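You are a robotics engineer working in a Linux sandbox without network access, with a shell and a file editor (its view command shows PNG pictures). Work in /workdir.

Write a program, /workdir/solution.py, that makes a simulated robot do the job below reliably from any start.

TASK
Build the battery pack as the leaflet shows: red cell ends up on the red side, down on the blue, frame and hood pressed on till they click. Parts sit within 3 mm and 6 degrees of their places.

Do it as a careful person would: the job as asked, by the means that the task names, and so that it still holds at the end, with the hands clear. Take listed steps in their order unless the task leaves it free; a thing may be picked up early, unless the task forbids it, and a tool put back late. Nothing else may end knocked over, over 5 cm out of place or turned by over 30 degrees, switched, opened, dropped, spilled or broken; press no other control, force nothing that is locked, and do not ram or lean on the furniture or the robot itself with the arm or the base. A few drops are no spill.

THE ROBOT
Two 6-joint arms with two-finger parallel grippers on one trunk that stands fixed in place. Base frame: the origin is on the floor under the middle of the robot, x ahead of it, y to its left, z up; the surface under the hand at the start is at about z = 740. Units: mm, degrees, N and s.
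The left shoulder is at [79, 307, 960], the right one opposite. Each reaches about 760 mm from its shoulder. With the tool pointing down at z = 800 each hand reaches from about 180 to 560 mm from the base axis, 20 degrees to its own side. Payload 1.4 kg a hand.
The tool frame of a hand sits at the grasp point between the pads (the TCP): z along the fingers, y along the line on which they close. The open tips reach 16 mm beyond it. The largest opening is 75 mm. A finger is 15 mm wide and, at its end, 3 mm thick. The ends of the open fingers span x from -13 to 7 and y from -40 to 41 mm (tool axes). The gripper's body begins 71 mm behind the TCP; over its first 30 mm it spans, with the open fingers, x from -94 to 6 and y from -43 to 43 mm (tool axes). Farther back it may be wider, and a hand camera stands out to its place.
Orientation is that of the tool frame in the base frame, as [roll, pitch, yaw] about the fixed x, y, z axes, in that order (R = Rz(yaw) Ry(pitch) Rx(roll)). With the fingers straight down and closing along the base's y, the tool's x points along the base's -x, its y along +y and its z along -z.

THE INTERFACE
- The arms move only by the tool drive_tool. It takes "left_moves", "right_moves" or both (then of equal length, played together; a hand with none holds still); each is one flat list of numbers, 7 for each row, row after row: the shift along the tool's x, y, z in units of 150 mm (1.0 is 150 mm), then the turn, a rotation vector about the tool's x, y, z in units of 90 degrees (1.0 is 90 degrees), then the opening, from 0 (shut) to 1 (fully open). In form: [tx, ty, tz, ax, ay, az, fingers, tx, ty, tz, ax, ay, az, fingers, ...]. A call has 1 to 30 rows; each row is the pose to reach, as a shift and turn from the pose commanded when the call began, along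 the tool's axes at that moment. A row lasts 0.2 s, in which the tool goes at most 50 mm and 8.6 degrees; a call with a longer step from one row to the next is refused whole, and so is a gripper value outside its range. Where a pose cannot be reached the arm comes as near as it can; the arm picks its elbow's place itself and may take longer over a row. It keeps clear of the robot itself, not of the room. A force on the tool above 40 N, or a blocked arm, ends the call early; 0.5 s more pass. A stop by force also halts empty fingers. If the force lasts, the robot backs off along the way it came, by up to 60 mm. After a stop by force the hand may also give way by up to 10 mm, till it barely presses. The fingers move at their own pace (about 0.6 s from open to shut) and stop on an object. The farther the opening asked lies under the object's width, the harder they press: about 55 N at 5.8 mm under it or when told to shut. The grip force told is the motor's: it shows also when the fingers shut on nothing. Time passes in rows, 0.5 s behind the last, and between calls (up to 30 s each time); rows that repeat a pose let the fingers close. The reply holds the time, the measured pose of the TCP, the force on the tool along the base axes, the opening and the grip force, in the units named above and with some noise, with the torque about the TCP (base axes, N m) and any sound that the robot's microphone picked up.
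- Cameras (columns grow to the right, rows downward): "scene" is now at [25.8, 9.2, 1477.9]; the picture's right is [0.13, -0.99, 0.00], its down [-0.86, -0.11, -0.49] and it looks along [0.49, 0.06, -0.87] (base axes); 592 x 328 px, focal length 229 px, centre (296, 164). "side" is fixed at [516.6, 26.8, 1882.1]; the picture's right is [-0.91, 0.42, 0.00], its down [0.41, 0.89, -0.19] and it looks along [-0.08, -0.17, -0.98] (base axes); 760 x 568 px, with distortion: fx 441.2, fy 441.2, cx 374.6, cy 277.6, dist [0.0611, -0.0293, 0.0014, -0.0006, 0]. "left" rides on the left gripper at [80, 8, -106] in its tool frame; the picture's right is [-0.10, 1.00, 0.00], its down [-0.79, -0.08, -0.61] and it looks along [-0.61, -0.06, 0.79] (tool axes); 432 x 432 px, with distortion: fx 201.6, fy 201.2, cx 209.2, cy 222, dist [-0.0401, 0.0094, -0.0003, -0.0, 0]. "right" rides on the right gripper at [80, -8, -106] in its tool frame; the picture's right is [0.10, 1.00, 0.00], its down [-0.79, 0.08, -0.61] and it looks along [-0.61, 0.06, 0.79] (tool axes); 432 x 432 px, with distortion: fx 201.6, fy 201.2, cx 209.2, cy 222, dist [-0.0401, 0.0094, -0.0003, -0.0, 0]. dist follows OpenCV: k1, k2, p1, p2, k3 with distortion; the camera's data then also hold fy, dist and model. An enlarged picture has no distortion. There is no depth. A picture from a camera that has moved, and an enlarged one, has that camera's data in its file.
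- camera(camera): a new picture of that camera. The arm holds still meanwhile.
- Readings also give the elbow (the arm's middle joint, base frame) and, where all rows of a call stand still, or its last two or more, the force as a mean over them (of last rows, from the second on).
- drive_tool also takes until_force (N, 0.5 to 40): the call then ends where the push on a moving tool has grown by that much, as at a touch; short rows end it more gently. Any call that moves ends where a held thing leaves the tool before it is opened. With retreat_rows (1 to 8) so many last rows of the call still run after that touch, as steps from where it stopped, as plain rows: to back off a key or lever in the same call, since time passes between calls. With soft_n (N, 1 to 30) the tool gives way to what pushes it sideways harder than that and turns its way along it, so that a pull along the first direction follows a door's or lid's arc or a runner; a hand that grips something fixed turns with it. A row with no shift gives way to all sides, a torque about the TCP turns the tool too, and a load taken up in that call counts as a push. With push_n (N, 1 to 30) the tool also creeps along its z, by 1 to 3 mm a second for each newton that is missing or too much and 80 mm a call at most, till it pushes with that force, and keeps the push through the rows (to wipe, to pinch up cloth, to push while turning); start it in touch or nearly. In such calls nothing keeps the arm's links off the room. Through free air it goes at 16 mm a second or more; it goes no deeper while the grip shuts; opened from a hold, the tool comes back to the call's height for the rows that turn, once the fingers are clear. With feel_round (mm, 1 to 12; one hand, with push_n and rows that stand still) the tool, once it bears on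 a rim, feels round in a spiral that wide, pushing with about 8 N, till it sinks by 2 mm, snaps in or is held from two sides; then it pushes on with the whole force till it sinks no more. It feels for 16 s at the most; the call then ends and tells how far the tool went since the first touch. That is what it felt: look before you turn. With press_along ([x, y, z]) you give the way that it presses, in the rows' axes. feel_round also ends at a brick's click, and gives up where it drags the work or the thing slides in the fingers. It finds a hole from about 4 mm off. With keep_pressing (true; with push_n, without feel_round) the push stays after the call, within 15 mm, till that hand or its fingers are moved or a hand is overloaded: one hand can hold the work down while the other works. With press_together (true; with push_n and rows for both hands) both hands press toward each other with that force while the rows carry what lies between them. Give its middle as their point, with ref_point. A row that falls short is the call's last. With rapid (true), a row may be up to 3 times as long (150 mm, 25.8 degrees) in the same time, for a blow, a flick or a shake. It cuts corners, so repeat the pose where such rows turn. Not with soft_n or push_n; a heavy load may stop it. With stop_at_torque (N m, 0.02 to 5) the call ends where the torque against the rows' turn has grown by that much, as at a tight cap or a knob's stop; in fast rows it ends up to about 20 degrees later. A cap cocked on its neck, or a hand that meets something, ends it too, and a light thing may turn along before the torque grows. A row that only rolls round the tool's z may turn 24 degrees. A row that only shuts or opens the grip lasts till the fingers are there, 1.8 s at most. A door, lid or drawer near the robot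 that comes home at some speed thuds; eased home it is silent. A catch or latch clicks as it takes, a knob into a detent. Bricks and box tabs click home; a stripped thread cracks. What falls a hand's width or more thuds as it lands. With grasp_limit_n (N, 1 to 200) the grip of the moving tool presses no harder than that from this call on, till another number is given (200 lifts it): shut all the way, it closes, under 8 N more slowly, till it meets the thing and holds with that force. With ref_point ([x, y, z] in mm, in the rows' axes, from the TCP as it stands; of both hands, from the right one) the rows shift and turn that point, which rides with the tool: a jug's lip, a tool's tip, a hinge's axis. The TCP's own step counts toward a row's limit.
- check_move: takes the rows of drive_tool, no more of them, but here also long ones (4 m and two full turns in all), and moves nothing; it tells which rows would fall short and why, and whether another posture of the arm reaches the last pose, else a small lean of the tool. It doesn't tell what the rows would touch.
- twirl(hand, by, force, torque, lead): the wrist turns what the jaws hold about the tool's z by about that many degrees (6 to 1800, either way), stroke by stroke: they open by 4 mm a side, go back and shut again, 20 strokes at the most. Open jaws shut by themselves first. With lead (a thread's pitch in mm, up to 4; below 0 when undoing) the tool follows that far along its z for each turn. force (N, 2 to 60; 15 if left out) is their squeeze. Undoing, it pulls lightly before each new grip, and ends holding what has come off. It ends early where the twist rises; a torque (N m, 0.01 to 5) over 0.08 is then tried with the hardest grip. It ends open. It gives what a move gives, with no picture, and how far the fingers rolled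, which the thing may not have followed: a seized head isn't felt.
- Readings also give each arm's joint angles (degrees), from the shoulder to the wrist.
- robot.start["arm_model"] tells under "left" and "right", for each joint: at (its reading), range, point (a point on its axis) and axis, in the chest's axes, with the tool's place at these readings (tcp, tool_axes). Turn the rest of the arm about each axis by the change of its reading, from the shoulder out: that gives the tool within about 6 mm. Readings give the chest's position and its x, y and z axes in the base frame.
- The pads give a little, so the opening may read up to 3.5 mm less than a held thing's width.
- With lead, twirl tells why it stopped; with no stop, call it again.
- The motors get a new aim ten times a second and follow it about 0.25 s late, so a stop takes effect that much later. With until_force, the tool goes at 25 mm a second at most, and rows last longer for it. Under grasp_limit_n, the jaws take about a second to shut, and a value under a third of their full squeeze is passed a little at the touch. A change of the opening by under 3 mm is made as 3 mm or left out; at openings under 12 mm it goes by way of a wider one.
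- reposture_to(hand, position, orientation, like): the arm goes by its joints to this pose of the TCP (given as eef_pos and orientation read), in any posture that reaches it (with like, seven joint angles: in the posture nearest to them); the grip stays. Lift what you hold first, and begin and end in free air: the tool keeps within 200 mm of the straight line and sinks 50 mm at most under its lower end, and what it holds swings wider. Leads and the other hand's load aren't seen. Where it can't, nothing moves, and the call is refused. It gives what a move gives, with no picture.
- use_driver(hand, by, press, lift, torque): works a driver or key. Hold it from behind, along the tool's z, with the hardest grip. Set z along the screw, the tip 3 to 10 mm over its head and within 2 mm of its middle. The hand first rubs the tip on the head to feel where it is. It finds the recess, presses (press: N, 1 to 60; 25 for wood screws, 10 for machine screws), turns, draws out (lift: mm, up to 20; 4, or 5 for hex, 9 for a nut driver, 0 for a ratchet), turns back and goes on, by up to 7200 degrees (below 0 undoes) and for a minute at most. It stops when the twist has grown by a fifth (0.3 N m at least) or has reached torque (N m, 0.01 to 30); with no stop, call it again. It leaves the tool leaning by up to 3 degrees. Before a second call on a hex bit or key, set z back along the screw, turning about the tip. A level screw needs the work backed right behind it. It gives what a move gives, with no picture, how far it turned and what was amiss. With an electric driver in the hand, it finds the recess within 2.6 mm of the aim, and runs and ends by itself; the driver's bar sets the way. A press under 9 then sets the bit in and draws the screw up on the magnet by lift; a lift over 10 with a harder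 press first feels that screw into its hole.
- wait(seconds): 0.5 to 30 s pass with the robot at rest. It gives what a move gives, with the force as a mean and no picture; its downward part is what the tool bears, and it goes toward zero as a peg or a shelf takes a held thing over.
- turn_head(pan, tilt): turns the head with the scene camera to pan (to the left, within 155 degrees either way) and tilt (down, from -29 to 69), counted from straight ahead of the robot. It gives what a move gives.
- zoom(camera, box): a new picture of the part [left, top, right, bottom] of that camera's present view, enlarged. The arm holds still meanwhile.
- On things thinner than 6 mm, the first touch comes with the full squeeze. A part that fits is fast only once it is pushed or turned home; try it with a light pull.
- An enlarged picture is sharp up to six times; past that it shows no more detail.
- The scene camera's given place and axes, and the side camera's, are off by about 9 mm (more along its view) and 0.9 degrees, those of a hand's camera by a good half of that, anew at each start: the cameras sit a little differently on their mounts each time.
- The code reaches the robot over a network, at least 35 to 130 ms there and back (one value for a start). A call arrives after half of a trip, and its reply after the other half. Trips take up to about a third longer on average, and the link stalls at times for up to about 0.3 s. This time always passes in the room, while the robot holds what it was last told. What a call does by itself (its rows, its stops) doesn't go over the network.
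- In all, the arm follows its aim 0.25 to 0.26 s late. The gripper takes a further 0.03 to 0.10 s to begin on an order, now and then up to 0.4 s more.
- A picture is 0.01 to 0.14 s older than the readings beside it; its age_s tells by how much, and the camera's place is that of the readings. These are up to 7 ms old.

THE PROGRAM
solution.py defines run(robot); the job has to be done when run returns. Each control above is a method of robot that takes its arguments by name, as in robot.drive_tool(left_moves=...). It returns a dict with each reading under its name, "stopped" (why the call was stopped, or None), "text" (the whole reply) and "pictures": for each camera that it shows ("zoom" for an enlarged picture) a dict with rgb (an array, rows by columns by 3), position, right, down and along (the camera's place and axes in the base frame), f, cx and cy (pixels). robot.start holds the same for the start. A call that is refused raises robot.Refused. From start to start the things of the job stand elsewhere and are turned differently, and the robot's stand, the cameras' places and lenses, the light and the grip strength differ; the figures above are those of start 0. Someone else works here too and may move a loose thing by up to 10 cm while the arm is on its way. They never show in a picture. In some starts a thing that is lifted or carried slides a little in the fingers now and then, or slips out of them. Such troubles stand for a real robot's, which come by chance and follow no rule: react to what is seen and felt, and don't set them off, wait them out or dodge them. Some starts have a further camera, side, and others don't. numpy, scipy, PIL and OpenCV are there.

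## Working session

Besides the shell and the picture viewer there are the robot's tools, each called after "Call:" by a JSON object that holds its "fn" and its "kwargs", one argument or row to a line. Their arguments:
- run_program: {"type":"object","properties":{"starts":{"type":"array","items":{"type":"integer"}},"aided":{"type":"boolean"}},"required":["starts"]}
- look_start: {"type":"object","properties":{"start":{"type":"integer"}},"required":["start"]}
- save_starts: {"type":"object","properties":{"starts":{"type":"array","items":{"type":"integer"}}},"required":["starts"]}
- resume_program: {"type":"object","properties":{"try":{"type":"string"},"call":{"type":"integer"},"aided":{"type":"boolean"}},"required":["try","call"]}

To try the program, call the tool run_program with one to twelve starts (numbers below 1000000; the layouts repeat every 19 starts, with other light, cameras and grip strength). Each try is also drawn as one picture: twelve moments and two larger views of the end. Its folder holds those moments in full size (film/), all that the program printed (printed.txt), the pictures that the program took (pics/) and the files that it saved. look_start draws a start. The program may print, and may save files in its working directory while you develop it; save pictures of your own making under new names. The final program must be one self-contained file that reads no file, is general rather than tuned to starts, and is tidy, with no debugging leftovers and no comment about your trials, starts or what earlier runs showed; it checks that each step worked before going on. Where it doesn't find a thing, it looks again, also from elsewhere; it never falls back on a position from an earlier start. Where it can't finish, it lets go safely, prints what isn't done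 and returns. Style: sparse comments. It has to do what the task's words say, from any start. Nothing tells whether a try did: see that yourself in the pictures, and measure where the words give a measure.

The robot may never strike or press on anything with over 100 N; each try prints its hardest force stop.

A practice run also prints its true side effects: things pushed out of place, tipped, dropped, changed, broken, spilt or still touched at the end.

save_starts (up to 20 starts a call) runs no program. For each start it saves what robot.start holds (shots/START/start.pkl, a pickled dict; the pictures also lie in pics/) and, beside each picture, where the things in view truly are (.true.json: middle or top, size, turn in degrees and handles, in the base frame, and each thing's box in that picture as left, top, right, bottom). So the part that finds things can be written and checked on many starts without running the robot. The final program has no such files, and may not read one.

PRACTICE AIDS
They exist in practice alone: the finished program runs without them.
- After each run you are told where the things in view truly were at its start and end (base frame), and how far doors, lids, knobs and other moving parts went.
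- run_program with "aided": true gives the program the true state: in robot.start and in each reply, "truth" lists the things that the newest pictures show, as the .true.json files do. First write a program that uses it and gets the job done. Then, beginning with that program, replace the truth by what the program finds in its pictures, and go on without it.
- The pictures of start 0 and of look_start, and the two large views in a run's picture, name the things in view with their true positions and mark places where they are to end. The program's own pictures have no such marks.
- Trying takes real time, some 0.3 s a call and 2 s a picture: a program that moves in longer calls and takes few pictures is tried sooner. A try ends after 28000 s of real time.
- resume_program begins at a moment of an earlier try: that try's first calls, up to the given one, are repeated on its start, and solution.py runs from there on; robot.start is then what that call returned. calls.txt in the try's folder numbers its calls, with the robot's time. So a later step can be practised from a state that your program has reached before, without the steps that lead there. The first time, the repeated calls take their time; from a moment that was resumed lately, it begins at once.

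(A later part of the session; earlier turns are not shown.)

```bash
cd /workdir && cat eyes.py
```

```text
from arm import *  #dev

PARK = np.array([85, -10, 80, 75, 0, 0.])
# What the filter estimates: each arm's bias, the places of the base and of a loose thing, and the seat of a part in the fingers.
BIAS, BASE, LOOSE, HOLD = np.arange(18).reshape(2, 9), np.arange(18, 21), np.arange(21, 24), np.arange(24, 30)


def bias_doubt():
    """Covariance of an arm's bias. Hand down in front of the shoulder, the readings are right to some millimetres."""
    spread = np.diag([.7, 1.2, 1.2, 3.5, 2, 3, 4, 4, 2.5])
    spread[6:] -= jacobian(np.array([0, 25, 75, 80, 0, 0.]))[:3] @ spread[:6]
    return spread @ spread.T


def tipping(pivot, axis, angle):
    """Covariance of a pose that may be tipped by about that angle about an axis through the pivot."""
    way = np.r_[np.cross(pivot, axis) * DEG, axis] * angle
    return np.outer(way, way)


class Workplace(Planner):
    """Keeps the planner's knowledge up to date from the cameras."""

    def __init__(self, robot):
        super().__init__()
        self.robot, self.arms = robot, [Arm(robot, 'left'), Arm(robot, 'right')]
        self.todo, self.seating, self.refuted, self.setbacks = list(SEATS), None, [], 0
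        self.pairs, self.sighted, self.bench_map = {}, False, None
        self.doubt = block_diag(bias_doubt(), bias_doubt(), np.diag(np.r_[20, 20, 2, np.zeros(9)] ** 2))

    def other(self, arm):
        return self.arms[arm is self.arms[0]]

    def travel(self, arm, goal, opening=None):
        self.park(self.other(arm))
        self.move(arm, goal, opening)

    def beside(self, arm, plan, *args):
        """Plan for one arm with the other one's hand in the way."""
        other = self.other(arm)
        self.hands = [] if other.parked else [Thing('hand', other.tcp, gripper_shape(other.width, True))]
        self.hands += [Thing(other.held.kind, other.tcp @ inv(other.hold))] if other.held else []
        result, self.hands = plan(arm, *args), []
        return result

    def move(self, arm, goal, opening=None):
        for _ in range(2):
            if arm.unsure:
                arm.jump(arm.q)
            path = self.beside(arm, self.path, goal)
            if path is None:
                raise Trouble('there is no clear way for the %s arm' % arm.name)
            arm.sweep(path, opening)
            if not arm.unsure:
                return

    def park(self, arm):
        if not arm.parked:
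            q = PARK * (arm.side, 1, 1, 1, 1, 1)
            if self.base:
                self.move(arm, fk(arm.foot, q))
            else:
                arm.jump(q)
            arm.parked = True

    def head_view(self, pan, tilt):
        self.robot.turn_head(pan=pan, tilt=tilt)
        full = self.robot.camera(camera='scene')['pictures']['scene']
        view = View(full)
        uv = view.pixel(apply(inv(view.cam), grid((160, 870), (-660, 730), (TABLE, TABLE + 75))))
        lo, hi, size = np.maximum(uv.min(0), 0), np.minimum(uv.max(0), view.size), view.size * view.f / 800
        count = np.ceil((hi - lo - 6) / (size - 6)).astype(int)
        corners = grid(*(np.linspace(lo[i], hi[i] - size[i], count[i]) for i in (0, 1)), 0)[:, :2]
        tiles = [self.robot.zoom(camera='scene', box=np.r_[c, c + size].tolist())['pictures']['zoom'] for c in corners]
        pickle.dump((full, tiles), open('survey%d.pkl' % len(glob.glob('survey*')), 'wb'))  #dev
        log('  truth', len(glob.glob('survey*')) - 1, truths(self.robot.camera(camera='scene')))  #dev
        return View(stitch(full, tiles))

    def survey(self):
        """Find the base and all parts that are not yet in the pack."""
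        for arm in self.arms:
            self.park(arm)
            self.distrust(arm)
        kinds, best = [kind for kind, _ in self.todo] + ['holder'], []
        for pan, tilt in ((0, 55), (20, 62), (-20, 48)):
            survey = Survey(self.head_view(pan, tilt))
            if not self.base:
                self.base = survey.find_base()
                if not self.base:
                    continue
                self.walls, self.bench_map = survey.walls, survey.bench
                self.bench = cv2.convexHull(survey.xy[survey.bench].astype(np.float32))
            back = self.base.rough @ inv(self.base.T)
            pack = [Thing(t.kind, back @ t.T, t.shape) for t in [self.base] + self.placed]
            best = max(best, survey.find_parts(kinds, pack, self.refuted, kinds[0] if self.setbacks else None), key=len)
            if len(best) >= len(kinds) - bool(self.seating):
                break
        self.loose = best
        if HIDE: self.loose = [t for t in best if t.kind not in HIDE]  #dev
        self.share_cells()
        if self.base:
            self.align()
        log('survey', [(t.kind, np.round(t.centre).astype(int).tolist(), int(lean(t.T))) for t in self.loose])  #dev

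    def share_cells(self):
        """The cells are all alike: one that lies, or stands the wrong way up, goes to the row that lacks one."""
        lacking, spare = [kind for kind, _ in self.todo if kind in CELLS], []
        for cell in [t for t in self.loose if t.kind in CELLS]:
            if cell.kind in lacking and lean(cell.T) < 45:
                lacking.remove(cell.kind)
            else:
                spare.append(cell)
        for cell, kind in zip(spare, lacking):
            if cell.kind != kind:
                self.loose[self.loose.index(cell)] = cell.reversed()

    def missing(self, kind):
        """Whether the bench shows fewer parts of this sort than the pack still needs."""
        return sum(family(t.kind) == family(kind) for t in self.loose) < sum(family(k) == family(kind) for k, _ in self.todo)

    def search_by_hand(self, kind):
        """Look over the bench with the hand cameras for a part that the head camera does not show."""
        self.refuted = []
        for arm in self.arms:
            for azimuth in (-40 * arm.side, 10 * arm.side):
                if self.missing(kind):
                    self.travel(arm, pose(tool(azimuth, 0), arm.origin + rz(azimuth) @ (350, 0, -10)), 75)
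                    survey = Survey(arm.wide_view(), self.bench_map)
                    for thing in survey.find_parts([kind], [self.base] + self.placed + self.loose + self.walls, (), kind, 1.45):
                        thing.rough = None
                        self.loose.append(thing)
                        log('  found by hand', thing.kind, thing.centre, lean(thing.T), thing.note)  #dev
                    self.share_cells()

    def align(self):
        """Correct what the head camera saw by what the hand cameras have seen since."""
        self.pairs['base'] = (self.base.rough[:2, 3], self.base.T[:2, 3])
        head, hand = np.moveaxis(list(self.pairs.values()), 1, 0)

        def kernel(a, b):
            return 25 ** 2 + (a - head[0]) @ (b - head[0]).T * .02 ** 2
        weights = np.linalg.solve(kernel(head, head) + 9 * np.eye(len(head)), hand - head)
        for thing in self.loose + self.walls:
            if thing.rough is not None:
                thing.T = shift(*(kernel(thing.rough[None, :2, 3], head) @ weights)[0], 0) @ thing.rough

    def occluders(self, arm, view, thing):
        eye, far = inv(view.cam), norm(thing.centre - view.cam[:3, 3]) + 80
        out = [(t.shape, eye @ t.T) for t in [self.base] + self.placed + self.loose
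               if t is not thing and norm(t.centre - view.cam[:3, 3]) < far]
        return out + [(gripper_shape(each.width, each is not arm), eye @ each.tcp) for each in self.arms
                      if each is arm or not each.parked]

    @staticmethod
    def frame_points(things, margin):
        corners = np.vstack([apply(t.T, t.shape.corners() * ((.65, .7, 1) if t.kind == 'base' else 1)) for t in things])
        return (corners[:, None] + margin * np.r_[np.eye(3), -np.eye(3)]).reshape(-1, 3)

    def find(self, arm, view, thing, doubt, choices):
        """Fit a thing that lies within doubt mm of a pose in one of these lists; gives its pose in the camera's frame."""
        others, eye = self.occluders(arm, view, thing), inv(view.cam)
        middle = apply(eye, thing.centre)
        way, pixels, fits = middle / norm(middle), view.f / norm(middle), []
        spread = np.r_[[max(doubt, 3)] * 3, [2.5 if doubt > 5 or thing is arm.held else 1.5] * 3]

        def best_with(T, reach):
            """Fits are weighed by their number of edges, lest a pose win that hides most of them."""
            fit = refine(view, thing.shape, T, spread, others, reach)
            fits.append(((fit[1] - .42) * (len(visible(view, thing.shape, fit[0], others)[0]) if fit[1] > .42 else 1), fit))
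            return max(fits, key=lambda c: c[0])[1]
        for poses in choices:
            poses = [eye @ T for T in poses]
            if doubt > 5:
                rolls = (0, -3, 3) if doubt > 15 else (0,)
                poses = [shift(*way * d) @ twist(np.r_[0, 0, 0, way * roll]) @ T for T in poses for roll in rolls
                         for d in np.linspace(-doubt, doubt, 5 if doubt > 15 else 3) * .7]
            best = best_with(slide(view, thing.shape, poses, doubt * pixels, others), (9, 6, 4, 3) if doubt > 5 else (6, 4, 3))
            if best[1] > .66:
                return best
        for step in np.r_[np.eye(3), -np.eye(3)] * 7 if doubt > 5 else ():
            best = best_with(best[0] @ shift(*step), (6, 4, 3))
        return best

    def holder(self, thing):
        return next((arm for arm in self.arms if arm.held is thing), None)

    def swung(self, thing):
        """Lists of poses to try for a thing: as it is known, then turned ever farther about the fingers or on the bench."""
        arm = self.holder(thing)
        pivot = apply(arm.tcp, (0, 0, 11)) if arm else thing.centre

        def turned(axis, angles):
            return [shift(*pivot) @ twist(np.r_[0, 0, 0, axis * a]) @ shift(*-pivot) @ thing.T for a in angles]
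        choices = [[thing.T]] + ([[arm.tcp @ inv(arm.hop.grip)]] if arm else [])
        if thing.kind != 'base' and (thing.kind not in CELLS or not arm and lean(thing.T) > 30):
            choices += [turned(thing.T[:3, 2] if arm else np.eye(3)[2], (a, -a)) for a in (6, 12, 18, 24)]
        if arm:
            choices += [turned(arm.tcp[:3, 1], (a, -a)) for a in (7, 14, 22, 30)]
        return choices

    def find_handle(self, arm, hood):
        """From afar the hood's two ends look alike: turn it about if the handle shows at the other one."""
        view = arm.look(self.frame_points([hood], 25))
        seen = self.find(arm, view, hood, 18, self.swung(hood))[0]
        turn = shift(0, 0, 41.5) @ twist(np.r_[0, 0, 0, 180 * hood.T[2, :3]]) @ shift(0, 0, -41.5)
        others = self.occluders(arm, view, hood)
        shown = [refine(view, HANDLE, T, (2, 2, 2, .3, .3, .3), others + [(hood.shape, T)], (5, 3))[1] or .52
                 for T in (seen, seen @ turn)]
        log('  handle', snap('handle', view, [(hood.shape, seen)]), shown)  #dev
        if shown[1] > shown[0] + .08:
            hood.T = hood.T @ turn
            hood.rough = None if hood.rough is None else hood.rough @ turn

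    def carry_on(self):
        for arm in self.arms:
            if arm.held:
                arm.held.T = arm.tcp @ inv(arm.hold)

    def observe(self, arm, things, doubt):
        """Take a picture of these things, which lie within doubt mm of their known places; tells which were seen."""
        self.carry_on()
        view = arm.look(self.frame_points(things, max(doubt, 4)))
        self.carry_on()
        return [self.locate(arm, view, thing, doubt if thing is things[0] else min(doubt, 6)) for thing in things]

    def locate(self, arm, view, thing, doubt):
        seen, quality, information = self.find(arm, view, thing, doubt, self.swung(thing)[:None if doubt > 5 else 1])
        n = snap(thing.kind, view, [(thing.shape, seen, self.occluders(arm, view, thing))])  #dev
        log('  see', n, arm.name[0], thing.kind, 'q', quality, 'moved', untwist(inv(thing.T) @ view.cam @ seen))  #dev
        rough = thing.rough
        if quality < (.6 if thing.kind in CELLS else .42 if thing.kind == 'hood' else .5):
            return False
        place, sharp = view.cam @ seen, quality > .66
        if (sharp or askew(thing.T)) and thing in self.loose and not self.holder(thing):
            propped = askew(thing.T) or apply(place, thing.middle)[2] - thing.centre[2] > 9 or lean(place @ inv(thing.T)) > 8
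            if propped or not self.learn(arm, thing, seen, information, 25):
                log('  PROPPED')  #dev
                thing.T, thing.rough = place, None
                return True
        elif not self.learn(arm, thing, seen, information):
            if not (sharp and thing is self.base and doubt > 5):
                return False
            self.distrust(arm, bias_doubt())
            if not self.learn(arm, thing, seen, information):
                return False
        view.cam = arm.tcp @ arm.mount
        self.carry_on()
        log('      offset', arm.bias, 'at', thing.T[:3, 3], 'left', untwist(inv(thing.T) @ view.cam @ seen), level=2)  #dev
        if thing is self.base and quality > .62:
            arm.trusted, self.sighted = arm.bias, True
        if thing is not self.base and rough is not None:
            if norm(thing.T[:2, 3] - rough[:2, 3] - self.base.T[:2, 3] + self.base.rough[:2, 3]) < 25:
                self.pairs[len(self.pairs)] = (rough[:2, 3], thing.T[:2, 3])
            thing.rough = None
        self.align()
        return True

    def distrust(self, arm, more=0):
        """Fall back on the bias that the last good look at the base gave."""
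        slots = BIAS[self.arms.index(arm)]
        log('  distrust', arm.name, arm.bias - arm.trusted, np.any(more))  #dev
        self.doubt[np.ix_(slots, slots)] += np.diag(arm.bias - arm.trusted) ** 2 + more
        arm.bias = arm.trusted

    def forget(self, slots, spread):
        self.doubt[slots], self.doubt[:, slots] = 0, 0
        self.doubt[slots, slots] = np.square(spread)

    @staticmethod
    def edge_on(thing, eye):
        """Seen nearly edge on, a flat part may seem tipped about its near edge; gives the covariance of that."""
        x, _, z = thing.shape.boxes[0][1]
        return tipping((x * np.sign(eye[0]), 0, z), (0, 1, 0), 7 * ramp((eye[2] - z) / norm(eye[:2]), .5, .25))

    @staticmethod
    def wobble(thing):
        """Covariance of how a loose thing rests; a cell may lean in the holder."""
        pivot, angle = ((0, 0, 62), 2.5) if thing.kind in CELLS and lean(thing.T) < 30 else (thing.middle, .5)
        up = np.r_[thing.T[2, :3], 0, 0, 0]
        return sum(tipping(pivot, axis, angle) for axis in thing.T[:2, :3]) + np.outer(up, up) * .5 ** 2

    def learn(self, arm, thing, seen, information, gate=60):
        """Kalman step from the pose of a thing in the arm's camera."""
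        holder = self.holder(thing)
        self.forget(LOOSE, (50, 50, 30))
        for each, joints in zip(self.arms, BIAS[:, :6]):
            moved, each.seen_at = np.abs(each.q - each.seen_at), each.q
            self.doubt[joints, joints] += .03 ** 2
            if moved.max() > .03:
                self.doubt[joints, joints] += (.05 + np.minimum(moved, .5) * (.3, .1, .1, .15, .2, .2)) ** 2
                self.doubt[joints, joints] += min(.005 * norm(moved), .35) ** 2
                self.doubt[HOLD, HOLD] += np.square([.3, .15, .3, .5, .8, .5]) * bool(each.held)

        def tcp(each, x):
            more = x[BIAS[self.arms.index(each)]]
            return fk(each.foot + more[6:], each.q + each.offset + more[:6])

        def slid(T, x):
            return pose(rz(x[2]), T[:3, 3] + (x[0], x[1], 0)) @ pose(T[:3, :3])

        def hold(x):
            return holder.hold @ shift(0, 0, 11) @ twist(x[HOLD]) @ shift(0, 0, -11)

        def miss(x):
            place = tcp(holder, x) @ inv(hold(x)) if holder else slid(thing.T, x[BASE if thing is self.base else LOOSE])
            return untwist(inv(place) @ tcp(arm, x) @ arm.mount @ seen)
        unit = np.eye(len(self.doubt))
        error = miss(unit[0] * 0)
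        J = np.array([miss(step) - error for step in unit * .01]).T * 100
        ray = np.r_[inv(seen)[:3, 3] - thing.middle, 0, 0, 0]
        noise = np.linalg.inv(information) + np.diag([.15, .15, .15, .2, .2, .2]) ** 2 + np.outer(ray, ray) * .005 ** 2
        if holder is arm and thing.kind in FLAT:
            noise += self.edge_on(thing, inv(seen)[:3, 3])
        elif holder is arm and thing.kind == 'hood':
            noise += np.diag([1, .3, 3, .5, .5, 2.5]) ** 2  # its walls' inner edges show through
        elif not holder and thing is not self.base:
            noise += self.wobble(thing)
        S = np.linalg.inv(J @ self.doubt @ J.T + noise)
        if holder and error @ S @ error > 25:
            log('  SLIP', error @ S @ error)  #dev
            self.forget(HOLD, (8, 1, 8, 1.5, 15, 1.5) if thing.kind == 'hood' else (8, 2, 8, 8, 15, 8))
            S = np.linalg.inv(J @ self.doubt @ J.T + noise)
        log('      chi', error @ S @ error, level=2)  #dev
        if error @ S @ error > gate:
            log('  GATE', error @ S @ error)  #dev
            return False
        gain = self.doubt @ J.T @ S
        x, keep = -gain @ error, unit - gain @ J
        self.doubt = keep @ self.doubt @ keep.T + gain @ noise @ gain.T
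        if thing is not self.base and not holder:
            thing.T = slid(thing.T, x[LOOSE])
        if holder:
            holder.hold = hold(x)
        for each, slots in zip(self.arms, BIAS):
            each.bias = each.bias + x[slots]
        before, self.base.T = self.base.T, slid(self.base.T, x[BASE])
        for part in self.placed:
            part.T = self.base.T @ inv(before) @ part.T
        return True

    def calibrate(self, arm):
        """Find the camera's mount from the fingers, then the joint offsets from views of the base."""
        for x, y, z in ((290, 310, 190), (270, 200, 200), (300, 380, 210)):
            if not arm.calibrated:
                self.travel(arm, pose(tool(0, -12), (x, y * arm.side, TABLE + z)), 55)
                arm.find_mount()
        seen = 0
        for how in ((0, 15, 0), (-25, 30, 25), (25, 30, -25), (0, 35, 0), (10, 5, 0)):
            T = self.overlook(arm, self.base.centre, *how)
            if seen < 3 and T is not None:
                self.travel(arm, T)
                seen += self.observe(arm, [self.base], 20 if seen else 45)[0]
        if not arm.calibrated:
            raise Trouble('the %s camera does not see its fingers' % arm.name)
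```

```bash
cd /workdir && cat parts.py survey.py
```

```text
from vis import *  #dev

# Part frames: x across, y along, z up from the underside. The pack's frame lies on the bench, blue side at +x.
POCKETS = [(x, y) for x in (-13, 13) for y in (-26, 0, 26)]
PINS = [(x, y) for x in (-13, 13) for y in (-44, 44)]
STUD = 24.
CELLS, BARS, FLAT = ('plus', 'minus'), ('red', 'blue'), ('frame', 'red', 'blue', 'board')


def circle(x, y, r, zs, n=12):
    return np.array([(x + r * np.cos(a), y + r * np.sin(a), z) for z in zs for a in np.arange(n) * 2 * np.pi / n])


def border(x, y, z):
    return np.r_[grid((-x, x), np.linspace(-y, y, 9), z), grid(np.linspace(-x, x, 5), (-y, y), z)]


def base_shape():
    s = Shape()
    s.box(-54.1, 54.1, -84.2, 84.2, 0, 10, 't', 6)
    s.box(-34.9, -28.5, -56, 56, 14.2, 33.8)
    s.box(28.5, 34.9, -56, 56, 14.2, 33.8, 'tv')
    s.box(-28.5, 28.5, -55, 55, 10, 33, '')
    s.box(-28.4, 28.4, -50, 50, 33.8, 43.7, 'tv')
    for x, y in POCKETS:
        s.ring(x, y, 43.7, 10.9, 18)
    for k in (-1, 1):
        s.rod(0, 13 * k, 5, 43.7, 71)
        s.ring(0, 13 * k, 72, 4.4, 10)
        s.line((-43.5, 64.5 * k, 19.5), (43.5, 64.5 * k, 19.5), 6)
        s.box(-43.5, 43.5, 57 * k, 64.5 * k, 10, 19.5, '')
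        for j in (-1, 1):
            s.box(36 * k, 43.5 * k, 16 * j, 64.5 * j, 10, 19.5, '')
            s.box(39 * k, 49 * k, 69 * j, 79 * j, 10, 14, '')
            s.line((43.5 * k, 16 * j, 19.5), (43.5 * k, 64.5 * j, 19.5), 6)
    s.paint('black', .5, grid(range(-24, 25, 8), range(-45, 46, 9), 44))
    s.paint('red', .5, grid((-34, -31), range(-52, 53, 8), 33.8))
    s.paint('red', -.3, border(47, 70, 12))
    return s


def cell_shape(red_up):
    s = Shape()
    red, plain, way = (70, 0, 1) if red_up else (0, 70, -1)
    s.rod(0, 0, 10.55, 1, 69)
    for z, r, n in ((.1, 9.9, 24), (0, 8.7, 16), (55.7, 10.55, 28), (63.9, 10.55, 28), (69.9, 9.8, 24), (70, 4.6, 10)):
        s.ring(0, 0, plain + way * z, r, n)
    body, cap = circle(0, 0, 8, plain + way * np.arange(12, 48, 5)), circle(0, 0, 9, [red - 3 * way])
    s.paint('green', .7 if red_up else 1., body, body * (1, 1, 0) / 8)
    s.paint('green', -.2, circle(0, 0, 5, [plain]), (0, 0, -way))
    s.paint('red', -.7, circle(0, 0, 7.5, [plain]), (0, 0, -way))
    if red_up:
        s.paint('red', .3, cap, cap * (1, 1, 0) / 9)
        s.paint('red', .2, circle(0, 0, 7.5, [red]))
    return s


def lying_cell_colours():
    s, sides = Shape(), np.array([(-.77, -.64, 0), (-1, 0, 0), (-.77, .64, 0)])
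    for colour, weight, zs in (('green', .5, range(4, 53, 6)), ('white', .2, (58, 61)), ('red', .3, (66, 68))):
        s.paint(colour, weight, [10.3 * side + (0, 0, z) for z in zs for side in sides], np.tile(sides, (len(zs), 1)))
    s.paint('green', -.25, grid(0, (-19, 19), range(4, 70, 9)), (-1, 0, 0))
    return s


def frame_shape():
    s = Shape()
    s.box(-28.5, 28.5, -50, 50, 0, 12)
    for x, y in POCKETS:
        s.ring(x, y, 12, 12.3, 20)
    for x, y in PINS:
        s.rod(x, y, 2, 12, 18)
        s.ring(x, y, 19, 1.2, 6)
    s.paint('white', 1, np.r_[border(26, 47, 12), grid(0, (-40, -13, 13, 40), 12)])
    s.paint('white', -.5, border(39, 60, 6))
    s.paint('white', -.5, [(x, y, 6) for x, y in POCKETS])
    return s


def bar_shape(colour, r):
    s = Shape()
    s.box(-10, 10, -49.5, 49.5, 0, 8)
    s.rect(-4.1, 4.1, -35.6, 35.6, 8)
    for y in (-44, 44):
        s.ring(0, y, 8, 2.9, 10)
    s.rod(0, STUD, r, 8, 26.5)
    s.ring(0, STUD, 28, r - 1.5, 14)
    s.ring(0, STUD, 26.5, r, 14)
    s.paint(colour, 1, border(7.5, 47, 8))
    s.paint(colour, -.7, border(18, 58, 4))
    s.paint('yellow', .15, [(0, STUD, z) for z in (16, 20, 24, 28)])
    return s


def fallen_bar_colours(colour, up):
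    s, ys = Shape(), np.linspace(-46, 46, 11)
    s.paint(colour, .9, np.r_[grid(10 * up, ys, 4), grid(6.5 * up, ys, (0, 8))], (up, 0, 0))
    s.paint(colour, -.7, np.r_[grid(0, ys, (-15, 23)), grid(5 * up, (-58, 58), 4)], (up, 0, 0))
    s.paint('yellow', .25, grid(2 * up, STUD, (18, 22, 26)), (up, 0, 0))
    return s


def board_shape():
    s = Shape()
    s.box(-24, 24, -36, 36, 0, 3)
    s.box(-10.9, 10.9, -6.8, 6.8, 3, 18.8, gap=2)
    s.rect(-8, 8, -4, 4, 18.8, 2)
    for x, y, r, colour in ((-13, STUD, 7.5, 'red'), (13, -STUD, 6, 'blue')):
        s.ring(x, y, 3, r, 16)
        s.ring(x, y, 3, r + 2.9, 20)
        s.paint(colour, .2, circle(x, y, r + 1.5, [3]))
    s.paint('green', .7, border(22, 34, 3))
    s.paint('green', -.6, border(30, 42, 2))
    s.paint('white', .1, border(9.5, 5.5, 18.8))
    return s


def handle_shape():
    s = Shape()
    s.box(-5.3, 5.3, -21.8, 21.8, 83, 99, gap=2)
    return s


def hood_shape():
    s = handle_shape()
    s.box(-32.5, 32.5, -54, 54, 0, 83, gap=3)
    for k in (-1, 1):
        s.paint('clear', .4, grid(31 * k, np.linspace(-50, 50, 7), np.linspace(4, 79, 5)), (k, 0, 0))
        s.paint('clear', .2, grid(np.linspace(-29, 29, 5), 52 * k, np.linspace(4, 79, 5)), (0, k, 0))
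    s.paint('black', .2, grid(0, range(-16, 17, 4), 98))
    s.paint('black', -.2, grid(0, range(-16, 17, 4), -15), (0, 0, -1))
    return s


def holder_shape():
    s = Shape()
    s.box(-50, 50, -75, 75, 0, 22, gap=4)
    s.paint('yellow', 1, np.r_[border(47, 72, 22), border(8, 65, 22)])
    s.paint('yellow', -.7, border(66, 90, 11))
    return s


def finger_section(z):
    """Back edge (x) and thickness of a finger at this z of the tool."""
    return np.interp(z, (-60, -18.7, 16), (-72, -36.8, -5.2)), np.interp(z, (-60, -31.7, -11.4, 16), (25, 15.8, 7.5, 2.9))


def finger_outline(width):
    s = Shape()
    flank = [(5.4, 3.06, 14.5), (5.6, 7.48, -11.35), (5.8, 15.78, -31.66)]
    inner = [(4.2, 3.95, -36.66), (7.1, .18, 3.34), (5.3, 0, 16), (-5.2, 0, 16), (-17.2, 0, 3.34), (-36.8, 1.25, -18.66)]
    for k in (-1, 1):
        for chain, gap in ((flank, 2), (inner, 2.5), ([(5.3, 0, 16), (5.3, 2, 16)], .4)):
            chain = (np.array(chain) + (0, width / 2, 0)) * (1, k, 1)
            for a, b in zip(chain, chain[1:]):
                s.line(a, b, gap)
    return s


def gripper_shape(width, whole=False):
    s = Shape()
    s.box(-94, 8, -60, 60, -100, -58, '')
    if whole:
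        s.box(-90, 2, -46, 46, -260, -100, '')
        s.box(0, 105, -28, 28, -128, -84, '')
    levels = (16.5, 12, 7, 1, -6, -13, -21, -30, -40, -50, -60)
    for z1, z0 in zip(levels, levels[1:]):
        back, thick = finger_section(z0)
        for k in (-1, 1):
            s.box(back, 7, k * width / 2, k * (width / 2 + thick), z0, z1, '')
    return s


SHAPES = dict(base=base_shape(), plus=cell_shape(True), minus=cell_shape(False), frame=frame_shape(),
              red=bar_shape('red', 6), blue=bar_shape('blue', 4.5), board=board_shape(), hood=hood_shape(),
              holder=holder_shape())
HANDLE = handle_shape()
NAMES = dict(plus='cell with its red end up', minus='cell with its red end down', frame='frame', red='red bus bar',
             blue='blue bus bar', board='circuit board', hood='hood')
SEATS = ([('minus', shift(13, y, 14)) for y in (0, -26, 26)] + [('plus', shift(-13, y, 14)) for y in (0, -26, 26)] +
         [('frame', shift(0, 0, 72)), ('blue', pose(rz(180), (13, 0, 84))), ('red', shift(-13, 0, 84)),
          ('board', shift(0, 0, 92)), ('hood', shift(0, 0, 34))])
UPRIGHT, CELL_LYING, HOOD_LYING = pose(), pose(ry(90), (-35, 0, 10.5)), pose(ry(90), (-41.5, 0, 32.5))
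HOOD_ON_END, HOOD_ON_HANDLE = pose(rx(90), (0, 41.5, 54)), pose(ry(149.5), (-21, 0, 88))
BAR_FALLEN = {up: pose(ry(-90 * up), (4 * up, 0, 10)) for up in (-1, 1)}
LOWEST = {kind: CELL_LYING if kind in CELLS else HOOD_LYING if kind == 'hood' else UPRIGHT for kind in NAMES}


def symmetries(kind):
    return np.array([pose(rz(a)) for a in range(0, 360, 10 if kind in CELLS else 180 if kind in ('frame', 'hood') else 360)])


def underside(kind, T):
    """Height of a part's lowest point at this pose."""
    shape = SHAPES[kind]
    points = [grid(*box.T) for box in shape.boxes] + [circle(x, y, r, zs) for x, y, r, *zs in shape.rods]
    return apply(T, np.vstack(points))[:, 2].min()


def propped_up(kind):
    """Ways to lie with one side or corner raised on something."""
    turns = [twist(np.r_[0, 0, 0, rz(a) @ (angle, 0, 0)]) @ LOWEST[kind] for angle in (15, 32) for a in range(0, 360, 45)]
    return [shift(0, 0, -underside(kind, T)) @ T for T in turns]


def askew(T):
    return np.abs(T[2, :3]).max() < np.cos(7 * DEG)


class Thing:
    def __init__(self, kind, T, shape=None):
        self.kind, self.T, self.shape = kind, T, shape or SHAPES[kind]
        self.rough = T  # where the head camera saw it; None once a hand camera has
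        self.middle = np.mean(self.shape.bounds(), 0)

    @property
    def centre(self):
        return apply(self.T, self.middle)

    def is_like(self, other):
        return self.kind == other.kind and norm(self.centre - other.centre) < 15 and self.T[:3, 2] @ other.T[:3, 2] > .9

    def reversed(self):
        """The same cell, taken for one of the other row."""
        return Thing(CELLS[self.kind == CELLS[0]], self.T @ pose(rx(180), (0, 0, 70)))
from parts import *  #dev


def stitch(full, tiles):
    """One large picture from enlarged parts of the head camera's view."""
    f = tiles[0]['f']
    k = f / full['f']
    size = tuple(np.round(np.array(full['rgb'].shape[1::-1]) * k).astype(int))
    coarse = cv2.resize(full['rgb'], size, interpolation=cv2.INTER_LINEAR).astype(np.float32)
    out, cx, cy = coarse.copy(), full['cx'] * k, full['cy'] * k
    for tile in tiles:
        s = f / tile['f']
        M = np.array([[s, 0, cx - tile['cx'] * s], [0, s, cy - tile['cy'] * s]])
        part = cv2.warpAffine(tile['rgb'].astype(np.float32), M, size, borderValue=(-1e4,) * 3)
        ok = part[..., 0] >= 0
        out[ok] = part[ok] * np.median((coarse[ok] + 1) / (part[ok] + 1), axis=0)
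    return dict(full, rgb=np.clip(out, 0, 255).astype(np.uint8), f=f, cx=cx, cy=cy)


def spread_out(spots, yaws, rest):
    poses = np.tile([pose(rz(a), (0, 0, TABLE)) @ rest for a in yaws], (len(spots), 1, 1, 1))
    poses[..., :2, 3] += np.asarray(spots)[:, None]
    return poses.reshape(-1, 4, 4)


def leeway(T):
    """Spread of a pose that may slide and turn on the bench, in the thing's own axes."""
    up = np.abs(T[2, :3]) > .7
    return np.full(6, 6.) if askew(T) else np.r_[np.where(up, .3, 6), np.where(up, 6, .3)]


def family(kind):
    return 'cell' if kind in CELLS else kind


class Survey:
    """What one picture shows on the bench."""
    STEP = 4.
    # kind, way of resting, colour, height of that colour, size, turns to try, least score, colours if not the shape's
    SOUGHT = [('holder', UPRIGHT, 'yellow', 22, 90, range(0, 180, 4), .55),
              ('frame', UPRIGHT, 'white', 12, 60, range(0, 180, 4), .5),
              ('board', UPRIGHT, 'green', 3, 50, range(0, 360, 6), .45),
              ('red', UPRIGHT, 'red', 8, 50, range(0, 360, 4), .55),
              ('blue', UPRIGHT, 'blue', 8, 50, range(0, 360, 4), .55),
              ('hood', HOOD_LYING, 'clear', 32, 70, range(0, 360, 10), .5),
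              ('hood', UPRIGHT, 'clear', 42, 70, range(0, 180, 10), .5),
              ('hood', HOOD_ON_END, 'clear', 54, 70, range(0, 360, 10), .5),
              ('hood', HOOD_ON_HANDLE, 'clear', 52, 70, range(0, 360, 10), .5),
              ('plus', UPRIGHT, 'green', 30, 20, [0], .55),
              ('minus', UPRIGHT, 'green', 45, 20, [0], .5),
              ('plus', CELL_LYING, 'green', 12, 30, range(0, 360, 10), .55, lying_cell_colours())]
    SOUGHT += [(kind, rest, kind, 16, 40, range(0, 360, 4), .55, fallen_bar_colours(kind, up))
               for kind in BARS for up, rest in BAR_FALLEN.items()]

    def __init__(self, view, bench=None):
        self.view, self.eye = view, inv(view.cam)
        xs, ys = np.arange(130, 900, self.STEP), np.arange(-800, 820, self.STEP)
        self.xy = grid(xs, ys, 0)[:, :2].reshape(len(xs), -1, 2)
        middle = (np.abs(self.xy - (400, 0)) < (170, 400)).all(2) & (self.plan(view.level, 0) > 0)
        self.maps = view.colours(np.median(self.plan(view.img, 0)[middle], axis=0))
        self.bench = bench
        if bench is None:
            self.find_bench()

    def find_bench(self):
        bare = cv2.morphologyEx((self.plan(self.maps['bench'], 0) > .5).astype(np.uint8), cv2.MORPH_OPEN, np.ones((5, 5)))
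        label = cv2.connectedComponents(bare, connectivity=4)[1]
        largest = label == np.bincount(label[label > 0]).argmax()
        self.walls = self.find_leaflet() + self.find_bins()
        hull = cv2.convexHull(cv2.findNonZero(largest.astype(np.uint8)))
        self.bench = cv2.fillConvexPoly(np.zeros_like(bare), hull, 1) > 0
        for wall in self.walls:
            self.bench &= ~self.covered(wall, 0)

    def plan(self, img, z):
        """The picture as a plan of the level z over the bench."""
        uv = self.view.pixel(apply(self.eye, np.dstack([self.xy, np.full(self.xy.shape[:2], TABLE + z)])))
        return (self.view.sample(img, uv).T * self.view.inside(uv, 0).T).T

    def covered(self, thing, z):
        X = np.c_[self.xy.reshape(-1, 2), np.full(self.xy[..., 0].size, TABLE + z)]
        eye = self.view.cam[:3, 3]
        beyond = eye + (X - eye) * (eye[2] - TABLE + 9) / (eye[2] - TABLE - z)
        back = inv(thing.T)
        return thing.shape.hides(apply(back, eye), apply(back, beyond), 2).reshape(self.xy.shape[:2])

    def blobs(self, colour, least):
        mask = cv2.morphologyEx((self.plan(self.maps[colour], 0) > .4).astype(np.uint8), cv2.MORPH_CLOSE, np.ones((3, 3)))
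        n, label, stats, _ = cv2.connectedComponentsWithStats(mask)
        return [self.xy[label == i] for i in range(1, n) if stats[i, 4] * self.STEP ** 2 > least]

    def find_leaflet(self):
        found = [b for b in self.blobs('white', 7000) if b[:, 0].max() > 880 and abs(b[:, 1].mean()) < 450]
        if not found:
            return []
        blob = max(found, key=len)
        foot = np.array([(blob[blob[:, 1] == y, 0].min(), y) for y in np.unique(blob[:, 1])])
        slope, x0 = max(((s, x - s * y) for s in np.arange(-.3, .3, .01) for x, y in foot[::6]),
                        key=lambda line: (np.abs(foot[:, 0] - line[0] * foot[:, 1] - line[1]) < 5).sum())
        ys = foot[np.abs(foot[:, 0] - slope * foot[:, 1] - x0) < 7, 1]
        middle, half = (ys.min() + ys.max()) / 2, max(np.ptp(ys) / 2, 420 - np.ptp(ys) / 2) + 4
        s = Shape()
        s.box(0, 200, -half, half, -10, 300, '')
        return [Thing('wall', pose(rz(-np.arctan(slope) / DEG) @ ry(24), (x0 + slope * middle, middle, TABLE)), s)]

    def find_bins(self):
        walls = []
        for side in (-1, 1):
            found = [b for b in self.blobs('blue', 4000) if side * b[:, 1].mean() > 250]
            if found:
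                blob = np.vstack(found)
                x, y = np.percentile(blob[:, 0], .5) - 4, side * (np.percentile(side * blob[:, 1], 1) - 4)
                s = Shape()
                for back, top in ((0, 85), (20, 175), (120, 240)):
                    s.box(0, 500, side * back, side * 350, 0, top, '')
                walls.append(Thing('wall', shift(x, y, TABLE), s))
        return walls

    def search(self, taken, kind, rest, colour, height, size, yaws, least, colours=None):
        """The best places for one way that a part can rest, each with its score."""
        colours, k = colours or SHAPES[kind], int(size / self.STEP) | 1
        level = self.plan(self.maps[colour], height)
        dense = cv2.blur(level, (k, k)) * self.bench * (cv2.blur(level, (31, 31)) < (.4 if kind in CELLS else 2))
        for other in taken:
            if other.kind not in ('holder', 'hood') or other.kind == kind:
                dense = dense * ~self.covered(Thing(other.kind, other.T, other.shape.above(20 * (other.kind == 'base'))), height)
        peak = (dense > .08) & (dense > (.35 if kind in CELLS else .75) * cv2.dilate(dense, np.ones((k, k))))
        spots = self.xy[peak][np.argsort(-dense[peak])[:1500]]
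        if not len(spots):
            return []
        poses, found = spread_out(spots, yaws, rest), []
        score = np.concatenate([painted(self.view, self.maps, colours, self.eye @ poses[i:i + 4000])
                                for i in range(0, len(poses), 4000)])
        spots, turn = np.repeat(spots, len(yaws), 0), np.arange(len(score)) % len(yaws)
        for _ in range(12 if kind in CELLS else 1):
            if score.max() < least:
                break
            near = norm(spots - spots[score.argmax()]) < size * .7
            for sector in [turn // 3 == j for j in range(len(yaws) // 3)] if kind == 'hood' else [True]:
                T = poses[np.where(near & sector, score, -1).argmax()]
                found.append(self.fit(kind, T, colours))
                found += [self.fit(kind, perch, colours, bonus) for perch, bonus in self.perches(Thing(kind, T), taken)]
            score[near] = -1
        return [(score - .05 * askew(rest), thing) for score, thing in found if askew(thing.T) == askew(rest)]

    def perches(self, thing, supports):
        """Where else along its line of sight a thing may rest: on the holder, the hood or the base's plate."""
        ray = self.view.cam[:3, 3] - thing.centre
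        for support in supports:
            top = 10 if support.kind == 'base' else apply(support.T, support.shape.corners())[:, 2].max() - TABLE
            pocket = support.kind == 'holder' and thing.kind in CELLS and lean(thing.T) < 45
            step = ray * (4 if pocket else top) / ray[2]
            under = apply(inv(support.T), np.r_[(thing.centre + step)[:2], TABLE + top - 1])
            if support.kind in ('holder', 'hood', 'base') and support.shape.distance(under) <= 0:
                yield shift(*step) @ thing.T, .1 * (support.kind != 'hood')

    def fit(self, kind, rest, colours, bonus=0):
        shape = SHAPES[kind]

        def lowered(T):
            """Moved along the line of sight to the level that it was sought at."""
            ray = apply(T, np.mean(shape.bounds(), 0))
            return shift(*ray * (underside(kind, rest) - underside(kind, self.view.cam @ T)) / (self.view.cam[2, :3] @ ray)) @ T
        T = lowered(slide(self.view, shape, [self.eye @ rest], 14 if kind == 'hood' else 6))
        T, quality, _ = refine(self.view, shape, T, leeway(rest), reach=(6, 4, 3))
        T = lowered(T)
        thing = Thing(kind, self.view.cam @ T)
        thing.note = (quality, painted(self.view, self.maps, colours, T[None])[0])  #dev
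        score = quality + min(1, painted(self.view, self.maps, colours, T[None])[0]) + bonus
        return score * (quality > (.45 if kind in CELLS else .25)), thing

    def find_base(self):
        found = self.search([], 'base', UPRIGHT, 'black', 44, 60, range(-180, 180, 6), .6)
        return found[0][1] if found and found[0][0] > 1 else None

    def find_parts(self, kinds, taken, refuted=(), fallen=None, least=1.1):
        """The listed things, as far as they are seen beside those already taken; a fallen kind may lie propped up."""
        self.all = []  #dev
        found, sought = [], list(self.SOUGHT)
        for kind, rest, colour, height, *more in self.SOUGHT:
            if family(kind) == family(fallen) and rest is LOWEST[kind]:
                sought += [(kind, tipped, colour, height + 10, *more) for tipped in propped_up(kind)]
        for group in ({'holder'}, {'hood'}, {'cell', *FLAT}):
            wanted, chosen = [family(kind) for kind in kinds if family(kind) in group], []
            candidates = [(score - .15 * sum(thing.is_like(t) for t in refuted), thing)
                          for how in sought if family(how[0]) in wanted for score, thing in self.search(taken + found, *how)]
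            self.all += candidates  #dev
            for score, thing in sorted(candidates, key=lambda c: -c[0]):
                needed = max(least - .12 * (thing.kind == 'hood'), 1.2 * (thing.kind in CELLS))
                if score > needed and family(thing.kind) in wanted and not any(self.overlap(thing, rival) for rival in chosen):
                    wanted.remove(family(thing.kind))
                    chosen.append(thing)
            found += chosen
        return found

    def overlap(self, thing, other):
        back, eye = inv(other.T), self.view.cam[:3, 3]
        return other.shape.hides(apply(back, eye), apply(back, [eye + (thing.centre - eye) * 1.2]), 0)[0]
```

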